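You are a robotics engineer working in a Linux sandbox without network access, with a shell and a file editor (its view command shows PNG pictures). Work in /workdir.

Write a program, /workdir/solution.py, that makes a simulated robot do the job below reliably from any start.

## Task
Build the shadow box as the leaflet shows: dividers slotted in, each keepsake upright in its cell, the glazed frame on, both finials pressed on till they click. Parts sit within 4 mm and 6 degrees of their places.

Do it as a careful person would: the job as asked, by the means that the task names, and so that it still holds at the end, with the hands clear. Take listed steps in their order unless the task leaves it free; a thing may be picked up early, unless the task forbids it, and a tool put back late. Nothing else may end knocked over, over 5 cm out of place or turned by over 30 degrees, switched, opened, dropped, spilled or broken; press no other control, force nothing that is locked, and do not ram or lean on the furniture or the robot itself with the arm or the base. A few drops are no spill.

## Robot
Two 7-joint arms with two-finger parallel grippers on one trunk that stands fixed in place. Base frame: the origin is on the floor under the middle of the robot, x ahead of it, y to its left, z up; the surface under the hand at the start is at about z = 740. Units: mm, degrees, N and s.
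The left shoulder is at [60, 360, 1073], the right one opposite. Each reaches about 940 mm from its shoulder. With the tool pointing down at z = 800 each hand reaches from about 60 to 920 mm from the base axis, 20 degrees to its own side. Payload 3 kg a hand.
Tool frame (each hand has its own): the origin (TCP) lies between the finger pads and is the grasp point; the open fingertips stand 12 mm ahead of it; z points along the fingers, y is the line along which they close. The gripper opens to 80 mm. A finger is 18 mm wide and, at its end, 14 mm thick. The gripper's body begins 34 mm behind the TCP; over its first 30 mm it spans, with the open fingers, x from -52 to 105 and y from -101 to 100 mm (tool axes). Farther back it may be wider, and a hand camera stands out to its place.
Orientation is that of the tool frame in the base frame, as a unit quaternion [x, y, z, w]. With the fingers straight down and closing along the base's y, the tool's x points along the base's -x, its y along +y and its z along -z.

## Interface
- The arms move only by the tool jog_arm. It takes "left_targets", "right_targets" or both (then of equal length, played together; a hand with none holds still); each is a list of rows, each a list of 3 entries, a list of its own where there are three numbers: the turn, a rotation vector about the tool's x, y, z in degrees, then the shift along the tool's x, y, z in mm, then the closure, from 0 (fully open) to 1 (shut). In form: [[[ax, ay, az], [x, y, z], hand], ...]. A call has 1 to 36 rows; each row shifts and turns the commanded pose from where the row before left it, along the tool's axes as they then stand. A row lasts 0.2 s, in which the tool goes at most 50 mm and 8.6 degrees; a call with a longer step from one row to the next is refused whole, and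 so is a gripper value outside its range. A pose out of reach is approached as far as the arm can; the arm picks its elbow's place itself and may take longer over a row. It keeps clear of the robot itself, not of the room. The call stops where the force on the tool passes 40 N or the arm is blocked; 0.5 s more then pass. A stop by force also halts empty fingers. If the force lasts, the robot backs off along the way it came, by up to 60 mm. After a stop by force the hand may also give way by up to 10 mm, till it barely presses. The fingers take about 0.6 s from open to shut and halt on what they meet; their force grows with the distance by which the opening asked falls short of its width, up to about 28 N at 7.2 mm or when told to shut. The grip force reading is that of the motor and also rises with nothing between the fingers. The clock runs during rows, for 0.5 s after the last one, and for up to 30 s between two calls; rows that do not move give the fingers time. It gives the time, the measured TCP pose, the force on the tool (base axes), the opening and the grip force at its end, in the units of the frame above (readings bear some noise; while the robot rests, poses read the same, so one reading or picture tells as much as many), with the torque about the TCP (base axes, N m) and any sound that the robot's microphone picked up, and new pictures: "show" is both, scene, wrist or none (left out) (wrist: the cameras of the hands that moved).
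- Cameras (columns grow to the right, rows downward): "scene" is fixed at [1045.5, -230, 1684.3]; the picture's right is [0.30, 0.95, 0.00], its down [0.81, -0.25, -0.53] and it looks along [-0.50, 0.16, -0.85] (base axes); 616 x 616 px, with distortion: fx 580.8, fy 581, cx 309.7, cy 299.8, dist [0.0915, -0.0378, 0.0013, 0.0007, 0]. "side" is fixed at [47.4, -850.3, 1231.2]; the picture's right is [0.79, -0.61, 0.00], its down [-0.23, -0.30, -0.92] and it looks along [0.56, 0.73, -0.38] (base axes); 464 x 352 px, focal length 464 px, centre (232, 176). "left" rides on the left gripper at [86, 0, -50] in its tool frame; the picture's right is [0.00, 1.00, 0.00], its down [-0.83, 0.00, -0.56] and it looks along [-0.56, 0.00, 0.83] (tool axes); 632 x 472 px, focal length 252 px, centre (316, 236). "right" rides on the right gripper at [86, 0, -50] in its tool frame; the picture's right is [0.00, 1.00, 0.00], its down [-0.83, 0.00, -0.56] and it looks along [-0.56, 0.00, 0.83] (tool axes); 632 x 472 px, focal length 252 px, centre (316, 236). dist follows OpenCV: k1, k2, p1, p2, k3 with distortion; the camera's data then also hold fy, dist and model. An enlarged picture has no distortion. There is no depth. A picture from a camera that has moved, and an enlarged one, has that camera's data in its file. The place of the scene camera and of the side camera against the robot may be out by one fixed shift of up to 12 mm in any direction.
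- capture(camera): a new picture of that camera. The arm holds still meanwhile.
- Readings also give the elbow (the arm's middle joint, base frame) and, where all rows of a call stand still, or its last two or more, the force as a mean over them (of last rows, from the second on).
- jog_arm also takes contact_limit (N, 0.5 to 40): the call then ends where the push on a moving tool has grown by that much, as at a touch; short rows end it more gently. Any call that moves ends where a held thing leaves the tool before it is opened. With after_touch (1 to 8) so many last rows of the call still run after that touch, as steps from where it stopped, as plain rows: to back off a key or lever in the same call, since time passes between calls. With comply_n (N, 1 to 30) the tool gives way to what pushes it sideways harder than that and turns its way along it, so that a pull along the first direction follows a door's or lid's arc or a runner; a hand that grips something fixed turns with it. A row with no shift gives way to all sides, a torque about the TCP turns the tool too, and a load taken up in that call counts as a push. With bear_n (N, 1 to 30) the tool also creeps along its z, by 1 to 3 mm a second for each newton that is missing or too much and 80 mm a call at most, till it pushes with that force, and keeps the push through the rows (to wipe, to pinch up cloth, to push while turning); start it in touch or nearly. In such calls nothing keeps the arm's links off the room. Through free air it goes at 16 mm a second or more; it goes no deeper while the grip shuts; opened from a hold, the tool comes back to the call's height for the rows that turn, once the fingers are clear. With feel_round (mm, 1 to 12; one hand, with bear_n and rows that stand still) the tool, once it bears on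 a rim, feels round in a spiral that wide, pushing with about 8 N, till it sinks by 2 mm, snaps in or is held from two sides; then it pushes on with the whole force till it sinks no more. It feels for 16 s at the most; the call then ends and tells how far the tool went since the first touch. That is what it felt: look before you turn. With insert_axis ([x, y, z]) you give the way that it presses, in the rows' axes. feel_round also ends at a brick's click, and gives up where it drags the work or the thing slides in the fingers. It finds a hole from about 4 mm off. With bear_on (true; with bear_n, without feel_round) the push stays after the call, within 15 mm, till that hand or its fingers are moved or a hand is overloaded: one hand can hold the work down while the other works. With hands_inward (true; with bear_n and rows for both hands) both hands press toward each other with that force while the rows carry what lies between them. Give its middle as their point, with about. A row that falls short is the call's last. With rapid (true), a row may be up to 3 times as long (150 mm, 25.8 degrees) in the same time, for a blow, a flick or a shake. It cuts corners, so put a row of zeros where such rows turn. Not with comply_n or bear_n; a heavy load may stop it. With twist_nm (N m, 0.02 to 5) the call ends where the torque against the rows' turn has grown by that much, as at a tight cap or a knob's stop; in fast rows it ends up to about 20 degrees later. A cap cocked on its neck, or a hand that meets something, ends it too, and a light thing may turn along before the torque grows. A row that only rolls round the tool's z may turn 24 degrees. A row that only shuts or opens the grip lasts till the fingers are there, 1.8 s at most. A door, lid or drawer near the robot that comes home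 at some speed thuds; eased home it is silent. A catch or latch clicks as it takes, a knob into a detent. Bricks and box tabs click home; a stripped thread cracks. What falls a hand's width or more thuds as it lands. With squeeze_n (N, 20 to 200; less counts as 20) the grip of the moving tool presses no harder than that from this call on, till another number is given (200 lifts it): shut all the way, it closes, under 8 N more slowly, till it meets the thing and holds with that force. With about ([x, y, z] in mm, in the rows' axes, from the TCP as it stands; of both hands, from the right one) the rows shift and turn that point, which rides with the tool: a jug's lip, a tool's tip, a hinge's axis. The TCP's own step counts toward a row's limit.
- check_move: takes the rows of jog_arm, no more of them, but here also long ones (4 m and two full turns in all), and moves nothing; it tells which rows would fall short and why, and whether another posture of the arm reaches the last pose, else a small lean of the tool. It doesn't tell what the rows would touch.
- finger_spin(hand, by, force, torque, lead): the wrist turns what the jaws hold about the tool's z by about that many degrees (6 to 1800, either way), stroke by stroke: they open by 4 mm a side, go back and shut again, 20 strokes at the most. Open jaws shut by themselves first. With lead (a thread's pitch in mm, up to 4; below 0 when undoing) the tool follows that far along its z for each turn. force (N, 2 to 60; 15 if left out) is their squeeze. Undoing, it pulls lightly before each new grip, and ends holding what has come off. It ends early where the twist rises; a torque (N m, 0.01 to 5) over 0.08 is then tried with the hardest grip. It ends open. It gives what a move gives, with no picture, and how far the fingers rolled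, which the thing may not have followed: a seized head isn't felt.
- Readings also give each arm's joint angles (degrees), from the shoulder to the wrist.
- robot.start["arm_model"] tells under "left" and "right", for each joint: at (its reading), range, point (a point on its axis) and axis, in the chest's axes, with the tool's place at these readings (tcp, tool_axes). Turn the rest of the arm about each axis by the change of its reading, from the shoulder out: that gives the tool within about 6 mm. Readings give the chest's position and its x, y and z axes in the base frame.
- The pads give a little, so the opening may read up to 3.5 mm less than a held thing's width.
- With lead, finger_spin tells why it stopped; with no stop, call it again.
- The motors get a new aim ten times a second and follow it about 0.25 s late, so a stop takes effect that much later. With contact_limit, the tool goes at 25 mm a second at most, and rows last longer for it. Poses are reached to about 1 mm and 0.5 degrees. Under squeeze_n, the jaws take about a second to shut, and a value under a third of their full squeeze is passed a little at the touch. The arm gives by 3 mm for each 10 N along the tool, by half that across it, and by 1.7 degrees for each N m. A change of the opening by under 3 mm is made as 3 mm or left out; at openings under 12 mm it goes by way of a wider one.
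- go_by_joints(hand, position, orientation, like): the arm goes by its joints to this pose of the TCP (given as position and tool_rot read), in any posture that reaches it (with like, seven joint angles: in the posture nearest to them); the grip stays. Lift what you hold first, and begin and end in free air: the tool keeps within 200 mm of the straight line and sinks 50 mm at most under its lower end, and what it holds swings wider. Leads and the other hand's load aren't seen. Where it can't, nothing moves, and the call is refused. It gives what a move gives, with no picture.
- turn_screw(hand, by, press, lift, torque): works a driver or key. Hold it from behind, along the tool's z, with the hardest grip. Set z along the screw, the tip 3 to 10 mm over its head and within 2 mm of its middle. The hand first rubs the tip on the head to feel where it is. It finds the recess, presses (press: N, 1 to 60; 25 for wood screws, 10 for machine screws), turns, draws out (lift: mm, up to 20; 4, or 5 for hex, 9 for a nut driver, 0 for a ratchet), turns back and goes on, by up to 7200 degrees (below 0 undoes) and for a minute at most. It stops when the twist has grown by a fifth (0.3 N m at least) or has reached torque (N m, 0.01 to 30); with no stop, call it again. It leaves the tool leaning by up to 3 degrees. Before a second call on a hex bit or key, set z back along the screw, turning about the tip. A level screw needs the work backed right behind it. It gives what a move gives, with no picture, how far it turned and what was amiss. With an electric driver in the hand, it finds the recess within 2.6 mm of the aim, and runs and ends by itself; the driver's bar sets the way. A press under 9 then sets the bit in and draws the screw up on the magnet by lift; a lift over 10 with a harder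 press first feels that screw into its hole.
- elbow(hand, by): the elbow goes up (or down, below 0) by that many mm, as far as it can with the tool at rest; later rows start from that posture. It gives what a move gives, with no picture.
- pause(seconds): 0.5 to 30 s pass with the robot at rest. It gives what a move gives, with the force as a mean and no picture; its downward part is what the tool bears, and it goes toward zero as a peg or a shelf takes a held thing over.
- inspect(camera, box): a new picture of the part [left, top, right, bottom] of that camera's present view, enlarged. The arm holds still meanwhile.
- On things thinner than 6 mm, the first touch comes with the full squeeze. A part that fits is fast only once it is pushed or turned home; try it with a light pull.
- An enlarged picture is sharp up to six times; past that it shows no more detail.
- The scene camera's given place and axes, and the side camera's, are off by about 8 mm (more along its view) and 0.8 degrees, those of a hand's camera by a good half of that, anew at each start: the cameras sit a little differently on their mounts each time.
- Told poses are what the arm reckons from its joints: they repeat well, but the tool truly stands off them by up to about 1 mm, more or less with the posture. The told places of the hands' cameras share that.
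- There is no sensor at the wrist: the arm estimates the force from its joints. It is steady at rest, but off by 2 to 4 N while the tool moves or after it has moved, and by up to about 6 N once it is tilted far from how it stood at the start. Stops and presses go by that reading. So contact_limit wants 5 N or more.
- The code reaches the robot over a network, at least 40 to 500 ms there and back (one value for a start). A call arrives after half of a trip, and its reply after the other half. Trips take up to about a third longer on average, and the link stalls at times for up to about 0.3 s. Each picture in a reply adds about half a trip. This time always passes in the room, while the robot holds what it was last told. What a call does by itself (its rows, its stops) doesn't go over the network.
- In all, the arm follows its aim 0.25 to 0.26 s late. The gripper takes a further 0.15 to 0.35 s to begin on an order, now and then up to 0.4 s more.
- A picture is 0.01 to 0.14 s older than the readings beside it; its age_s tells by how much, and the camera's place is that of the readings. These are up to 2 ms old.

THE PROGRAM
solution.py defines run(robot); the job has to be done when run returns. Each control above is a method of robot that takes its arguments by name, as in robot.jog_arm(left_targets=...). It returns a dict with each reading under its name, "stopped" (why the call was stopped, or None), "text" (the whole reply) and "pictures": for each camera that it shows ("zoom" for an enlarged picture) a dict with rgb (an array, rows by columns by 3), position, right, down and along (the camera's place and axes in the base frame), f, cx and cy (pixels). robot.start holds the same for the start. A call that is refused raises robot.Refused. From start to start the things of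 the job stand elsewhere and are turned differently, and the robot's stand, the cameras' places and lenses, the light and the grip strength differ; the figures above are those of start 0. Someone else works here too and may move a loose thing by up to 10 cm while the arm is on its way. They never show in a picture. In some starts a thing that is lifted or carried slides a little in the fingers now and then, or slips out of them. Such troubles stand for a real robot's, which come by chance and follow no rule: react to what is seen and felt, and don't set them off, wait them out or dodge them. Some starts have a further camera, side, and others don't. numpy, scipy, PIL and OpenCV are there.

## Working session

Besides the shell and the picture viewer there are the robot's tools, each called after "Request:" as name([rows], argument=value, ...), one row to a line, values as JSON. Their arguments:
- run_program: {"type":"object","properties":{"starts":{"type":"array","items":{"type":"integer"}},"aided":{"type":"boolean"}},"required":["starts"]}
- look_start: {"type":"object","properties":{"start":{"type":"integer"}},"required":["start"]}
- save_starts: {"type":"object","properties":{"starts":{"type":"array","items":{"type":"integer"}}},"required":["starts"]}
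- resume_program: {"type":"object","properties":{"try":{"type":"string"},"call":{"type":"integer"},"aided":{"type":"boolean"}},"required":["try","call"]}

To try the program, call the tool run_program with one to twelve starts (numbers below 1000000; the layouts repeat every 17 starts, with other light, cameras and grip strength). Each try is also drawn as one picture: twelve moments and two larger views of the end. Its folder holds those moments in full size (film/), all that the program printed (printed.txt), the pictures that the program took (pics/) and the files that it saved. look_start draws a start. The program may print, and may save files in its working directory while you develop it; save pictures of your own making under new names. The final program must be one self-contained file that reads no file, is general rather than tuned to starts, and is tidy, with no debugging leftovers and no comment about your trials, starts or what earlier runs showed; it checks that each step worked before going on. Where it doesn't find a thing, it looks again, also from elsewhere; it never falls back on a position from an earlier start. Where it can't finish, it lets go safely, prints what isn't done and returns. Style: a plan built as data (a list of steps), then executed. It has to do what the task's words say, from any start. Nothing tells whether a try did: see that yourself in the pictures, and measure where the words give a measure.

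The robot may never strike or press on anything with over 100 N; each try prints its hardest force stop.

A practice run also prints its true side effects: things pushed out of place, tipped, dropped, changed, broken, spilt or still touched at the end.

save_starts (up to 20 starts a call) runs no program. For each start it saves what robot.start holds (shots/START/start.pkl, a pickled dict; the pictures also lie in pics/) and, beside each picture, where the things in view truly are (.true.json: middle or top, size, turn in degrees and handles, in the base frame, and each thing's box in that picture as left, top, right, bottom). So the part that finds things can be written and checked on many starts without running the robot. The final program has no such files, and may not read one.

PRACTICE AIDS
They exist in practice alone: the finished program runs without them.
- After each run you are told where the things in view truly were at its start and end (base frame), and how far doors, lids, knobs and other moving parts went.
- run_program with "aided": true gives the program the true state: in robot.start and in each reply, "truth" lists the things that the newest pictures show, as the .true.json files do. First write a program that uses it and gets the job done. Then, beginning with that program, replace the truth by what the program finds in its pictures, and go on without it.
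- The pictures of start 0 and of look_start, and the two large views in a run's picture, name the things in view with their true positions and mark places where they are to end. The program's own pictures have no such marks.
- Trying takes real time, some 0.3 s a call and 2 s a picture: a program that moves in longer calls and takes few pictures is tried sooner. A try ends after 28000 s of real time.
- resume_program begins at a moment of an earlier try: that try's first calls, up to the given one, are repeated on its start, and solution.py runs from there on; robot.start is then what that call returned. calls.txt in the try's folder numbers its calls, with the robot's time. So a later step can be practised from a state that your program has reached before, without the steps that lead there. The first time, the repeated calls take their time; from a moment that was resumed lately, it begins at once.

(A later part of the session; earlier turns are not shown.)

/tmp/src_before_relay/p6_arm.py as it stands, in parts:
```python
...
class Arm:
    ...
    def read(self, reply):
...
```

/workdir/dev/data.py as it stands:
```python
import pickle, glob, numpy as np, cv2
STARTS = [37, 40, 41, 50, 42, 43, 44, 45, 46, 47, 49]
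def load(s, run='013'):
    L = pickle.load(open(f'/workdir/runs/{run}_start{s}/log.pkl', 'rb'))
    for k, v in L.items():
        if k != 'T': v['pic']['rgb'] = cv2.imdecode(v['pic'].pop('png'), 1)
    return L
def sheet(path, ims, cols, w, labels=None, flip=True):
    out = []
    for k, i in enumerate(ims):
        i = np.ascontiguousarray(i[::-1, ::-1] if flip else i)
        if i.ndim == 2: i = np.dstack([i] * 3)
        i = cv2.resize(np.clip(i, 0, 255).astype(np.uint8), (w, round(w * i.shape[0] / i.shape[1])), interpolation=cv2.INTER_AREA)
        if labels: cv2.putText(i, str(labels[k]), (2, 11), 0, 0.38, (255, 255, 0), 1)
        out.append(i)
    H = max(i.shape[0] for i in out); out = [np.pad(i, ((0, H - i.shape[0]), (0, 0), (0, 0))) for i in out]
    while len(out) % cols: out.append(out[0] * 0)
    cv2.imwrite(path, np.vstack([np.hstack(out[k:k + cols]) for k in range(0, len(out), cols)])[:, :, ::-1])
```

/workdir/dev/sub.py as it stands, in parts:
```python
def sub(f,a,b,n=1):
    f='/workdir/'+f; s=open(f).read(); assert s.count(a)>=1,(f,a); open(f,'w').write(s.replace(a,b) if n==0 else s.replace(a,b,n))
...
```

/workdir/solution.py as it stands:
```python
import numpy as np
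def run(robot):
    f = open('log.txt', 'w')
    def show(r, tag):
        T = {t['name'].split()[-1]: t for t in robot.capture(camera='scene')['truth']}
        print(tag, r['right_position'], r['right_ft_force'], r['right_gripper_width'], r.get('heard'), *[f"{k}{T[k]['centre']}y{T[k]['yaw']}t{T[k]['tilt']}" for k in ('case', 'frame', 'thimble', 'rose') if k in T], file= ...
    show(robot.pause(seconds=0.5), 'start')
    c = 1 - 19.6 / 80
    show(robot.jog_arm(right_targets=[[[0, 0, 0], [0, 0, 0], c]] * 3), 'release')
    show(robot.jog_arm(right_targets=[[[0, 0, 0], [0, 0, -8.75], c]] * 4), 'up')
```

```bash
cd /workdir; cat src/p9*; cat dev/log.py dev/mk.py dev/r.py
```

```text
# ---------------------------------------------------------------- building

ATTEMPTS = 12   # moves and checks that one step may take
AMENDMENTS = 4  # times that keepsakes are put right again
TOUCH = 7       # N at which a hand that feels its way stops
GIVE = 2.2      # by how much arm and pads yield before a thing slides
CATCHES = {LONG_DIVIDER: (28,), SHORT_DIVIDER: (28, 11.5)}      # heights over its seat at which it enters slots


class Builder(Surveyor):
    """Carries out the steps. Each action moves the work on by one stage and tells if it is done."""

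    def __init__(self, robot):
        super().__init__(robot)
        self.todo, self.amendments = list(PLAN), 0

    def build(self):
        self.get_bearings()
        while self.todo:
            self.carry_out(self.todo[0])
            done = self.todo.pop(0)
            if any(step.action == 'lay_on' for step in (done, *self.todo[:1])):
                self.amend()

    def carry_out(self, step):
        scene = self.scene
        goal = (scene.case.pose @ step.place).p
        free = [part for part in scene.parts if part.kind is step.kind and not part.place]
        thing = min(free, key=lambda part: np.linalg.norm(part.middle - goal) if part.pose else np.inf)
        reason, setbacks = 'it did not come to rest in its place', 0
        for attempt in range(ATTEMPTS):
            try:
                if attempt and not self.covered():
                    self.examine(scene.landmark)
                self.examine(thing, 40 * (setbacks % 3))
                if getattr(self, step.action)(thing, step.place):
                    if step in PLAN:
                        thing.pose, thing.place = scene.case.pose @ step.place, step.place
                    return
            except Setback as setback:
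                reason, setbacks = str(setback), setbacks + 1
                self.let_go()
        raise Setback(reason)

    def amend(self):
        """Just before and after the frame goes on: add the steps that bring shifted keepsakes back."""
        scene, frame = self.scene, self.scene.frame
        self.examine(scene.landmark)
        cells = [(step, part) for step, part in zip(PLAN, scene.parts) if step.action == 'stand_in']
        shifts = np.array([self.shift_of(part, scene.landmark.views) for _, part in cells])
        if frame.place:     # a small shift of them all is the frame's play on its pegs
            shifts -= np.clip(np.median(shifts, 0), -1.2, 1.2)
        strays = [cell for cell, shift in zip(cells, shifts) if np.linalg.norm(shift) > 3]
        if not strays or self.amendments == AMENDMENTS:
            return
        self.amendments += 1
        steps = [step for step, _ in strays]
        for _, part in strays:
            part.place = None
        if frame.place:
            frame.place, home = None, scene.case.pose.inverse @ frame.home
            steps = [Step('take_off', FRAME, *home.p.round(), home.yaw), *steps, PLAN[scene.parts.index(frame)]]
        self.todo[:0] = steps

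    def covered(self):
        """Whether the case lies under a frame that is not yet known to be seated."""
        case, frame = self.scene.case, self.scene.frame
        return frame.pose and not frame.place and np.linalg.norm(frame.pose.p - case.pose.p) < 80

    # ------------------------------------------------------------ the leaflet's actions

    def slot_in(self, divider, place):
        """Being longer than the hollow, a divider stands on the floor only if it is in its slots."""
        aside, above = self.misplacement(divider, place)
        if aside < 6 and above < 2.5:
            return True
        self.transfer(divider, place)
        return False

    def stand_in(self, keepsake, place):
        aside, above = self.misplacement(keepsake, place)
        standing = above < 3 and keepsake.pose.tilt < 12
        if standing and aside < 2.5:
            return True
        if standing and aside < 18 and not Planner(self.scene, keepsake).can_pick(self.arms):
            self.slide(keepsake, (self.scene.case.pose @ place).p)
        else:
            self.transfer(keepsake, place)
        return False

    def lay_on(self, frame, place):
        """Only with both pegs through its holes does the frame lie flat on the rim."""
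        aside, above = self.misplacement(frame, place)
        if aside > 10 or above > 2.5:
            self.transfer(frame, place)
            return False
        goal = self.scene.case.pose @ place
        frame.place = place
        self.scene.update(frame, Pose.level(*frame.pose.p[:2], goal.p[2], wrapped(frame.pose.yaw, goal.yaw, 180)))
        return True

    def take_off(self, frame, place):
        if not self.covered():
            return True
        self.transfer(frame, place)
        return False

    def press_on(self, finial, place):
        aside, above = self.misplacement(finial, place)
        if aside > 6 or above > 4:
            self.transfer(finial, place)
            return False
        if not finial.clicked:
            arm = self.touch_top(finial, (self.scene.case.pose @ place).p)
            clicks = arm.clicks
            for force in (20, 30):
                if arm.clicks == clicks:
                    arm.move(arm.aim, rest=10, bear_n=force)
            self.back_off(arm)
            finial.clicked, finial.presses = arm.clicks > clicks, finial.presses + 1
        if not finial.clicked and finial.presses == 3:
            print('A finial is on its peg and pressed hard, but no click was heard.')
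            return True
        return finial.clicked

    def misplacement(self, thing, place):
        """By how much the thing is beside and above its place."""
        goal, kind = self.scene.case.pose @ place, thing.kind
        points = kind.hull if kind.solids else kind.middle[None]
        offsets = min(((thing.pose @ symmetry)(points) - goal(points) for symmetry in kind.turns),
                      key=np.linalg.norm)
        return np.linalg.norm(offsets[:, :2], axis=1).max(), np.abs(offsets[:, 2]).max()

    # ------------------------------------------------------------ from one place to another

    def choose(self, transfers):
        """The first of these transfers whose whole way the arm can follow."""
        for transfer in transfers[:30]:
            arm = transfer.arm
            self.make_way_for(arm)
            there = self.way(arm, transfer.approach)
            if arm.can_follow([*there, transfer.pick, *self.way(arm, transfer.put, transfer.pick)]):
                return transfer
        return None

    def transfer(self, thing, place):
        """Bring the thing to its place, or else to a spot from where that can be done."""
        kind, planner, case = thing.kind, Planner(self.scene, thing), self.scene.case
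        goal = case.pose @ place
        if thing.pose.tilt > 45:
            return self.set_aside(thing, planner, kind.turning_grips, range(0, 111, 10), thing.middle)
        drops = np.arange(0, 28, 2) if isinstance(kind, Round) else (0,)
        transfer = self.choose(planner.best(self.arms, kind.grips, [(0, goal @ t) for t in kind.turns], drops))
        if not transfer:
            return self.set_aside(thing, planner, kind.grips, (0,), (goal.p[0] - 150, goal.p[1] / 2, MAT_Z))
        arm = transfer.arm
        in_case = case.pose.inverse @ transfer.put @ transfer.grip.pose.inverse
        if not self.covered():
            # The same hand, turned the same way, shares its errors between looking and placing.
            self.look_closely(self.scene.landmark, arm.attitude(transfer.put)[3], [arm])
        self.pick_up(thing, transfer)
        self.carry(arm, case.pose @ in_case)
        if kind is not FRAME:
            self.check_case(arm)
        clicks = arm.clicks
        self.set_down(arm, case.pose @ in_case, transfer.drop)
        thing.clicked = arm.clicks > clicks

    def set_aside(self, thing, planner, grips, tilts, near):
        """Set the thing on a free spot of the mat, as nearly upright as can be."""
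        kind, goals = thing.kind, []
        for rank, spot in enumerate(self.scene.free_spots(thing, near)):
            for tilt in {side * tilt for tilt in tilts for side in SIDES}:
                for symmetry in kind.turns[::2]:
                    pose = symmetry @ Pose(R=turn(Y * tilt))
                    resting = spot - Z * pose(kind.points)[:, 2].min() - pose(kind.middle) * (1, 1, 0)
                    goals.append((2 * rank + abs(tilt), pose.shifted(resting)))
        transfer = self.choose(planner.best(self.arms, grips, goals))
        if not transfer:
            raise Setback(f'no hand can get at the {kind.name}')
        goal = transfer.put @ transfer.grip.pose.inverse
        self.pick_up(thing, transfer)
        self.carry(transfer.arm, goal)
        self.set_down(transfer.arm, goal, 0)

    # ------------------------------------------------------------ taking

    def align(self, arm, goal):
        """Go to the goal, and again till the arm also reads that it is there."""
        for _ in range(4):
            error = arm.measured.inverse @ goal
            if np.linalg.norm(error(SPHERE * 50) - SPHERE * 50, axis=1).max() < 0.6:
                break
            if arm.aim is goal:
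                arm.aim = arm.measured
            self.go(arm, goal, rest=3)
        arm.aim = goal

    @staticmethod
    def feel(arm, goal):
        """Go gently to the goal or till a touch; gives how far off the goal still is."""
        arm.move(goal, pace=3, contact_limit=TOUCH)
        return np.linalg.norm(arm.measured.p - goal.p)

    @staticmethod
    def back_off(arm):
        arm.move(arm.aim.shifted(Z * 35), pace=10, rest=2)
        arm.aim = arm.measured

    def pick_up(self, thing, transfer):
        arm, pick, name = transfer.arm, transfer.pick, thing.kind.name
        arm.width = transfer.opening
        self.travel(arm, transfer.approach)
        self.align(arm, arm.aim)
        self.check_unmoved(thing, arm)
        if self.feel(arm, pick) > 3.5:
            raise Setback(f'the fingers met something on their way to the {name}')
        arm.grip(0)
        if abs(arm.opening - transfer.grip.width) > min(3.5, transfer.grip.width / 2):
            arm.grip(transfer.opening)
            raise Setback(f'the fingers missed the {name}')
        short = pick.inverse(arm.measured.p) * (1, 0, 1)
        thing.home = thing.home or thing.pose
        arm.load = Load(thing, (transfer.grip.pose @ Pose(short)).inverse, arm.measured, arm.opening)
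        self.go(arm, arm.aim.shifted(Z * 20), pace=8)

    def check_unmoved(self, thing, arm):
        kind = thing.kind
        if isinstance(kind, Round):
            shift = self.shift_of(thing, [arm.look(thing.middle + SPHERE * 34)])
        else:
            pose, quality = fit_edges(kind, thing.pose, [arm.look()], 5, (2, 2, 0.01, 0.01, 0.01, 1))
            shift = pose.p - thing.pose.p if quality > 0.2 else np.inf
        if np.linalg.norm(shift) > 4:
            raise Setback(f'the {kind.name} has been moved')

    # ------------------------------------------------------------ setting down

    def carry(self, arm, goal):
        """Bring the held thing high over this pose."""
        self.travel(arm, self.aloft(arm, goal @ arm.load.pose.inverse), pace=30, spin=6)
        self.check_hold(arm)

    @staticmethod
    def check_hold(arm):
        if not arm.holds():
            raise Setback(f'the {arm.load.thing.kind.name} slipped')

    def check_case(self, arm):
        landmark = self.scene.landmark
        pose, quality = fit_edges(landmark.kind, landmark.pose, [arm.look()], 5, (2, 2, 1, 0.01, 0.01, 0.7))
        if quality < 0.2 or np.linalg.norm(pose.p - landmark.pose.p) > 4:
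            raise Setback('the case has been moved')

    def set_down(self, arm, goal, drop):
        """Lower the held thing to this pose and let go."""
        thing = arm.load.thing
        seated = self.lower(arm, goal @ arm.load.pose.inverse, drop)
        self.check_hold(arm)
        if not seated:
            raise Setback(f'the {thing.kind.name} would not go down')
        self.release(arm, arm.opening + Planner.RELEASE)
        thing.pose = thing.pose.shifted(-Z * drop)

    def lower(self, arm, put, drop=0):
        """Lower the loaded hand to this pose, feeling for the way where it is stopped; tells if it got there."""
        kind = arm.load.thing.kind
        slack = 12 if isinstance(kind, Round) and kind is not FINIAL else 5
        arm.move(self.aloft(arm, put))
        self.align(arm, put.shifted(Z * {FRAME: 22, FINIAL: 11}.get(kind, 31 - drop)))
        for height in CATCHES.get(kind, ()):
            self.sway_past(arm, put.shifted(Z * height), 1.6)
        for sway in (1.6, 2.8):
            if self.feel(arm, put.shifted(-Z)) < slack:
                return True
            self.sway_past(arm, put.at_height(arm.measured.p[2]), sway)
        return self.feel(arm, put.shifted(-Z)) < slack

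    @staticmethod
    def sway_past(arm, pose, sway):
        """Sink slowly past this pose, swaying every way, so that edges find their slots and holes their pegs."""
        strokes = [pose.shifted(turn(Z * 150 * count) @ X * sway + Z * up)
                   for count, up in enumerate(np.linspace(2.5, -2.5, 31))]
        arm.move(pose.shifted(Z * 2.5), *strokes, pose.shifted(-Z * 2.5), pace=sway, contact_limit=12)

    def release(self, arm, opening):
        load, arm.load = arm.load, None
        load.thing.pose = arm.measured @ load.pose
        arm.grip(opening)
        self.back_off(arm)

    def let_go(self):
        """Put back what a hand still holds, and lift the hands clear."""
        for arm in self.arms:
            if arm.holds():
                arm.move(*self.way(arm, arm.load.origin)[:2], pace=30)
                self.lower(arm, arm.load.origin)
                self.release(arm, arm.opening + 8)
            elif arm.load:
                lost = arm.measured @ arm.load.pose
                arm.load.thing.pose, arm.load = Pose.level(*lost.p[:2], MAT_Z, lost.yaw), None
            arm.move(self.aloft(arm, arm.aim))

    # ------------------------------------------------------------ with shut fingers

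    def touch_top(self, thing, foot):
        """Put shut fingers on top of a round thing whose foot is there; gives the arm."""
        thing.pose = Pose(foot)
        planner = Planner(self.scene, thing)
        grips = [Round.grip(thing.kind.height + 0.3 * abs(lean) + 1, 0, lean, 0, abs(lean)) for lean in (0, 12, -12)]
        transfer = self.choose(planner.best(self.arms, grips, [(0, thing.pose @ t) for t in thing.kind.turns]))
        if not transfer:
            raise Setback(f'no hand can get at the {thing.kind.name}')
        arm = transfer.arm
        arm.width = 0
        self.travel(arm, transfer.put.shifted(Z * 6))
        self.align(arm, arm.aim)
        if not arm.move(arm.aim.shifted(-Z * 14), pace=1.5, contact_limit=5)['stopped']:
            raise Setback(f'the {thing.kind.name} was not felt')
        return arm

    def slide(self, thing, goal):
        """Slide a keepsake along the floor of its cell with a finger on its top."""
        arm = self.touch_top(thing, thing.pose.p)
        way = (goal - thing.pose.p) * (1, 1, 0)
        arm.move(arm.aim, arm.aim, arm.aim.shifted(way + unit(way) * GIVE), pace=1, rest=2, bear_n=6)
        thing.pose = Pose(goal)
        self.back_off(arm)


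def run(robot):
    builder = Builder(robot)
    try:
        builder.build()
    except (Setback, robot.Refused) as trouble:
        print(f'Stopped: {trouble}. Not done:', '; '.join(map(str, builder.todo)))
    try:
        builder.let_go()
        for arm in builder.arms:
            builder.park(arm)
    except (Setback, robot.Refused) as trouble:
        print(f'The hands are not parked: {trouble}.')


# ================================================================ DEV ONLY
import pickle, time, traceback, functools
np.set_printoptions(suppress=True, precision=1, linewidth=200)
_J = []; _F = None; _T = {}; _N = [0, 0.0]; _V = []; _SUM = []
def _log(*a): print(f'[{_N[0]}]', *a, file=_F, flush=True)
def _P(p): return 'None' if p is None else f'{p.p} yaw {p.yaw:.1f} tilt {p.tilt:.1f}'
class _Robot:
    def __init__(s, r): s._r = r; s.start = r.start; s.Refused = r.Refused; s._note(r.start)
    def _note(s, r):
        if r.get('truth'):
            _T['now'] = r['truth']
    def __getattr__(s, n):
        def f(**k):
            try: r = getattr(s._r, n)(**k)
            except s.Refused as e: _log('      REFUSED', n, str(e)[:300]); _SUM.append('REFUSED'); _N[0] += 1; raise
            _N[0] += 1; s._note(r)
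            extra = [l.replace('the force on the tool changed by as much as was asked; the commanded pose now lies on the ', 'TOUCH ')[:300] for l in r['text'].split('\n') if not l.startswith(('left_', 'right_', 'chest', 'time_s', 'stops so')) and 'joints allow' not in l and l.strip()]
            if n == 'go_by_joints': _log('      UNWIND', _J[-1][2 + (k['hand'] == 'right')][3], r[k['hand'] + '_joint angles'], r[k['hand'] + '_position'], extra); _SUM.append('U')
            if n in ('jog_arm', 'elbow', 'go_by_joints'): _J.append((_N[0], n, *[(r[h + '_position'], r[h + '_tool_rot'], r[h + '_elbow'], r[h + '_joint angles']) for h in ('left', 'right')]))
            if n == 'elbow': _log('      elbow', k, _J[-2][2 + (k['hand'] == 'right')][2], r[k['hand'] + '_elbow'], extra)
            if any('leant' in e for e in extra) and 'LEANT' not in _SUM: _SUM.append('LEANT')
            if n == 'jog_arm':
                h = 'left' if 'left_targets' in k else 'right'; o = {a: b for a, b in k.items() if 'targets' not in a}
                if extra or o: _log('      jog', h, o, r[h + '_position'], 'F', r[h + '_ft_force'], 'w', r[h + '_gripper_width'], extra)
            elif n == 'check_move' and any('short' in x for x in r): _log('      check', r['text'][:160].replace('\n', ' '))
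            return r
        return f
_KEY = {'ink bottle': 'bottle', 'watch face': 'watch', 'cotton reel': 'reel', 'china knob': 'knob', 'glazed frame': 'frame', 'long divider': 'teal', 'short divider': 'yellow'}
def _truth(kind, pose):
    ts = [t for t in _T.get('now', []) if _KEY.get(kind.name, kind.name) in t['name']]
    if not ts or pose is None: return ''
    m = pose(kind.middle if kind is not CASE else (0, 9.5, 26.5)); t = min(ts, key=lambda t: np.linalg.norm(m - t['centre']))
    return f"ERR {m - t['centre']} true tilt {t['tilt']} yaw {t['yaw']}"
def _wrap(owner, name, after=None, before=None):
    old = owner[name] if isinstance(owner, dict) else getattr(owner, name)
    def new(*a, **k):
        if before: before(*a, **k)
        r = old(*a, **k)
        if after: after(r, *a, **k)
        return r
    if isinstance(owner, dict): owner[name] = new
    else: setattr(owner, name, new)
def _vinit(r, v, picture, arm):
    p = dict(picture); p['png'] = cv2.imencode('.png', p.pop('rgb'))[1]; v.n = _N[0]
    v.rec = dict(pic=p, n=_N[0], hand=arm.name, tool=(v.tool.p, v.tool.R), opening=v.opening, load=v.load, truth=_T.get('now')); _V.append(v.rec)
_wrap(View, '__init__', _vinit)
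_wrap(Setback, '__init__', lambda r, s, *a: (_log('  SETBACK', *a), _SUM.append(f'{_N[0]}:' + str(a[0]).replace('the ', '')[:40])))
_wrap(globals(), 'calibrate', lambda r, arm, *a: _log('  calibrate', arm.name, _P(r[0]), f'q {r[1]:.2f}', r[2].p))
_FITS = []
def _fe(r, kind, pose, views, reach, *a):
    _log('    edges', kind.name, [v.n for v in views], 'shift', r[0].p - pose.p, f'{r[0].yaw - pose.yaw:.2f} tilt {r[0].tilt:.1f} q {r[1]:.2f}', _truth(kind, r[0]))
    _FITS.append(dict(kind=kind.name, start=(pose.p, pose.R), end=(r[0].p, r[0].R), views=[v.n for v in views], reach=reach))
_wrap(globals(), 'fit_edges', _fe)
def _fr(r, patches, pose, reach):
    kind = patches[0].kind
    _log('    round', kind.name, [p.view.n for p in patches], 'shift', r(kind.middle) - pose(kind.middle), f'tilt {r.tilt:.0f} like', np.array([p.likeness(r) for p in patches]), _truth(kind, r))
    _FITS.append(dict(kind=kind.name, start=(pose.p, pose.R), end=(r.p, r.R), views=[p.view.n for p in patches], reach=reach, known=[(t.kind.name, t.pose.p, t.pose.R) for t in _T['b'].scene.known()]))
_wrap(globals(), 'fit_round', _fr)
_wrap(Surveyor, '__init__', lambda r, s, *a: _T.__setitem__('b', s))
_wrap(Surveyor, 'assign', lambda r, s, t, *a: _log('  assign', t.kind.name, r, _P(t.pose)))
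_wrap(Builder, 'slide', before=lambda s, t, g: (_log('  SLIDE', t.kind.name, g - t.pose.p), _SUM.append(f'{_N[0]}:slide')))
_wrap(Builder, 'set_aside', before=lambda s, t, *a: (_log('  ASIDE', t.kind.name), _SUM.append(f'{_N[0]}:aside {t.kind.name}')))
_wrap(Surveyor, 'examine', lambda r, s, t, *a, **k: _log('  examined', t.kind.name, _P(t.pose), _truth(t.kind, t.pose)))
_wrap(Builder, 'misplacement', lambda r, s, t, p: _log('  misplacement', np.array(r)))
def _state(s):
    return dict(arms={a.name: (a.mount.p, a.mount.R, a.white_balance) for a in s.arms}, mat=s.scene.mat and (s.scene.mat.p, s.scene.mat.R),
                things=[[q and (q.p, q.R) for q in (t.pose, t.place)] for t in (s.scene.case, s.scene.rack, *s.scene.parts)])
_STATES = {}
def _step(s, step):
    i = PLAN.index(step) if step in PLAN else 13; _log('STEP', i, step)
    if i in _STATES: _SUM.append(f'{_N[0]}:redo {step.kind.name[:6]}')
    _STATES.setdefault(i, (_N[0], _state(s)))
_wrap(Surveyor, 'shift_of', lambda r, s, t, v: _log('    shift_of', t.kind.name, r[:2] if r[2] < 9 else 'UNSEEN'))
_wrap(Surveyor, 'settle', lambda r, s, k, ps, p: _log('    settle', len(ps), _P(r), 'up ratio', round(evidence(ps, r) / evidence(ps, climb(ps, k.lying(p(k.middle), Z), (1, 1, 1, 0, 0))), 3)))
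_wrap(Builder, 'carry_out', before=_step)
_wrap(Builder, 'pick_up', lambda r, s, t, tr: _log('  picked', f'w {tr.arm.opening}', 'short', tr.arm.load.pose.inverse.p - tr.grip.pose.p),
      lambda s, t, tr: _log('  transfer', tr.arm.name, f'cost {tr.cost:.1f} open {tr.opening} drop {tr.drop}', 'grip', tr.grip.pose.p, 'pick', tr.pick.p, tr.arm.attitude(tr.pick), 'put', tr.put.p, tr.arm.attitude(tr.put)))
_wrap(Builder, 'align', lambda r, s, arm, g: _log('    align', arm.measured.p - g.p, (arm.attitude(arm.measured) - arm.attitude(g)).round(2).tolist(), 'aim', arm.aim.p - g.p))
def _final(rb):
    b = _T['b']; T = rb.capture(camera='scene')['truth']; c = [t for t in T if 'case' in t['name']]
    if not c or not b.scene.case.pose: return _SUM.insert(0, 'NO CASE SEEN')
    c = c[0]; C = Pose.level(*c['centre'][:2], 748, wrapped(c['yaw'], b.scene.case.pose.yaw, 180)) @ Pose((0, -9.5, 0)); out = []
    for st in PLAN:
        g = (C @ st.place)(st.kind.middle); ts = [t for t in T if _KEY.get(st.kind.name, st.kind.name) in t['name']]
        if not ts: out.append(st.kind.name[:6] + '?'); continue
        t = min(ts, key=lambda t: np.linalg.norm(g - t['centre'])); e = t['centre'] - g
        _log('FINAL', st.kind.name, e, t['tilt'])
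        if 2.5 < np.linalg.norm(e) < 60 or (t['tilt'] > 3 and np.linalg.norm(e) < 60): out.append(f"{st.kind.name[:6]}{e}t{t['tilt']}")
    _SUM.insert(0, 'FINAL ' + ' '.join(out))
_run = run
_print = print
def print(*a, **k): _print(*([str(a[0])[:90], str(a[1])[:30]] if a and str(a[0]).startswith('Stopped') else a), **k)
RESUME = None
#RESUME#
def run(robot):
    global _F, PLAN
    _F = open('log.txt', 'w'); t0 = time.time(); _T['now'] = None; _T.pop('now')
    if RESUME:
        first, n, st = pickle.loads(RESUME); _N[0] = n
        def bearings(s):
            for a in s.arms: a.mount = Pose(*st['arms'][a.name][:2]); a.white_balance = st['arms'][a.name][2]
            s.scene.mat = Pose(*st['mat'])
            for t, (p, q) in zip((s.scene.case, s.scene.rack, *s.scene.parts), st['things']): t.pose, t.place = p and Pose(*p), q and Pose(*q)
            s.todo = PLAN[first:LAST + 1]; s.scene.frame.home = Pose(*HOME) if HOME else None
            if 'HOOK' in globals(): HOOK(s)
        Surveyor.get_bearings = bearings
    try:
        rb = _Robot(robot)
        if RESUME: rb.start = dict(robot.pause(seconds=0.5), pictures={h: robot.capture(camera=h)['pictures'][h] for h in ('left', 'right')})
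        _run(rb)
        if 'now' in _T: _final(rb)
    except Exception: _log(traceback.format_exc()); print(traceback.format_exc()[-600:])
    finally:
        pickle.dump(dict(views=_V, joints=_J, fits=_FITS, states=_STATES, end=_state(_T['b'])), open('log.pkl', 'wb'))
        print(f'{time.time() - t0:.0f}s cpu {time.process_time():.0f}s n {_N[0]}', '; '.join(_SUM)[:330])
"""mk.py [final] | [run first last]: assemble solution.py"""
import sys, glob, pickle
s = ''.join(open(n).read() for n in sorted(glob.glob('/workdir/src/p*.py')))
if sys.argv[1:] != ['final']:
    d = open('/workdir/dev/log.py').read()
    if len(sys.argv) > 2:
        first = int(sys.argv[2]); states = pickle.load(open(f'/workdir/runs/{sys.argv[1]}/log.pkl', 'rb'))['states']; n, st = states[first]
        d = d.replace('#RESUME#', f'RESUME = {pickle.dumps((first, n, st))!r}; HOME = pickle.loads({pickle.dumps(states.get(13, (0, st))[1]['things'][15][0])!r}); LAST = {sys.argv[3] if len(sys.argv) > 3 else 99}'); print('resume at call', n)
    s += d
open('/workdir/solution.py', 'w').write(s); compile(s, 'solution.py', 'exec')
"""replay helpers: views of a logged run"""
import sys, time, glob, pickle; sys.path.insert(0,'dev')
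from data import sheet
exec(''.join(open(n).read() for n in sorted(glob.glob('src/p*.py'))))
np.set_printoptions(suppress=True,precision=1,linewidth=200)
class A:
    def load_hulls(s): return s._load
KINDS={k.name:k for k in (MAT,RACK,CASE,FRAME,LONG_DIVIDER,SHORT_DIVIDER,*[s.kind for s in PLAN])}
_KEY = {'ink bottle': 'bottle', 'watch face': 'watch', 'cotton reel': 'reel', 'china knob': 'knob', 'glazed frame': 'frame', 'long divider': 'teal', 'short divider': 'yellow'}
class Run:
    def __init__(s,name):
        s.name=name; s.L=pickle.load(open(glob.glob(f'runs/{name}*/log.pkl')[0] if '_' not in name else f'runs/{name}/log.pkl','rb')); s.end=s.L['end']; s.rec={v['n']:v for v in s.L['views']}; s.fits=s.L['fits']
        s.arms={}
        for h,(p,R,wb) in s.end['arms'].items(): a=s.arms[h]=A(); a.mount=Pose(p,R); a.white_balance=wb; a.name=h
    def view(s,n):
        v=s.rec[n]; a=s.arms[v['hand']]; a.measured=Pose(*v['tool']); a.opening=v['opening']; a._load=v['load']
        p=dict(v['pic']); p['rgb']=cv2.imdecode(p['png'],1); return View(p,a)
    def scene(s,fit=None):
        sc=Scene(); sc.mat=Pose(*s.end['mat'])
        if fit and 'known' in fit:
            pool=[sc.case,sc.rack,*sc.parts]
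            for n,p,R in fit['known']:
                t=[t for t in pool if t.kind.name==n and t.pose is None][0]; t.pose=Pose(p,R)
        return sc
    def truth(s,n,kind,pose):
        ts=[t for t in s.rec[n]['truth'] or [] if _KEY.get(kind.name,kind.name) in t['name']]
        m=pose(kind.middle if kind is not CASE else (0,9.5,26.5))
        if not ts: return None,None
        t=min(ts,key=lambda t:np.linalg.norm(m-t['centre'])); return m-t['centre'],t
def draw(p,pose):
    v=p.view; px=np.dstack(np.meshgrid(*[np.arange(p.SIZE)]*2))/p.zoom+p.origin
    im=np.nan_to_num(v.sample(v.rgb,px)); lab=p.labels(pose).astype(np.float32)
    e=(lab!=np.roll(lab,1,0))|(lab!=np.roll(lab,1,1)); im[e]=(255,255,0); im[~p.seen]*=.5
    return im
```

```bash
cd /workdir; cat dev/sub.py; cat > /tmp/e1.py <<'EOF'
exec(open('/workdir/dev/sub.py').read())
EOF
grep -n "DIVIDER_GRIPS\|CATCHES" src/*; cat dev/pv.py; cat dev/lg.sh; ls runs | tail -20
```

```text
def sub(f,a,b,n=1):
    f='/workdir/'+f; s=open(f).read(); assert s.count(a)>=1,(f,a); open(f,'w').write(s.replace(a,b) if n==0 else s.replace(a,b,n))
def between(f,a,b,new):
    """replace from the start of a up to the start of b (None: end of file)"""
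    f='/workdir/'+f; s=open(f).read(); i=s.index(a); j=s.index(b,i+1) if b else len(s); open(f,'w').write(s[:i]+new+s[j:])
src/p7_scene.py:89:        return RACK_Z if kind.grips is DIVIDER_GRIPS else MAT_Z
src/p8_looking.py:196:        dividers = [part.pose for part in scene.known() if part.kind.grips is DIVIDER_GRIPS]
src/p8_looking.py:210:            base = thing.pose.p[2] if thing.place else RACK_Z if kind.grips is DIVIDER_GRIPS else MAT_Z
src/p8_looking.py:253:            if kind.grips is DIVIDER_GRIPS:
src/p9_build.py:9:CATCHES = {LONG_DIVIDER: (28,), SHORT_DIVIDER: (28, 11.5)}      # heights over its seat at which it enters slots
src/p9_build.py:273:        for height in CATCHES.get(kind, ()):
import sys,pickle,cv2; sys.path.insert(0,'dev')
from data import sheet
L=pickle.load(open(f'runs/{sys.argv[1]}/log.pkl','rb')); ns=[a for a in sys.argv[2:]]
vs=[v for v in L['views'] if any((int(a.split('-')[0])<=v['n']<=int(a.split('-')[-1])) for a in ns)]
sheet('view/a.png',[cv2.imdecode(v['pic']['png'],1) for v in vs],min(4,len(vs)),400,[f"{v['n']} {v['hand']}" for v in vs])
#!/bin/bash
# lg.sh run from to [width]
awk -F'[][]' -v a=$2 -v b=$3 '$2>=a && $2<=b' /workdir/runs/$1/log.txt | sed "s/{'contact_limit': 7}/CL/; s/true tilt/tt/; s/stopped in row [0-9]* ([a-z]* hand)//; s/TOUCH.*\"/TOUCH/" | tr -s ' ' | cut -c1-${4:-190}
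028_start150
029_start150
030_start150
031_start150
032_start150
033_start150
034_start150
035_start154
035_start155
035_start158
035_start159
035_start160
035_start161
035_start164
035_start166
035_start167
035_start169
036_start169
037_start169
038_start169
```

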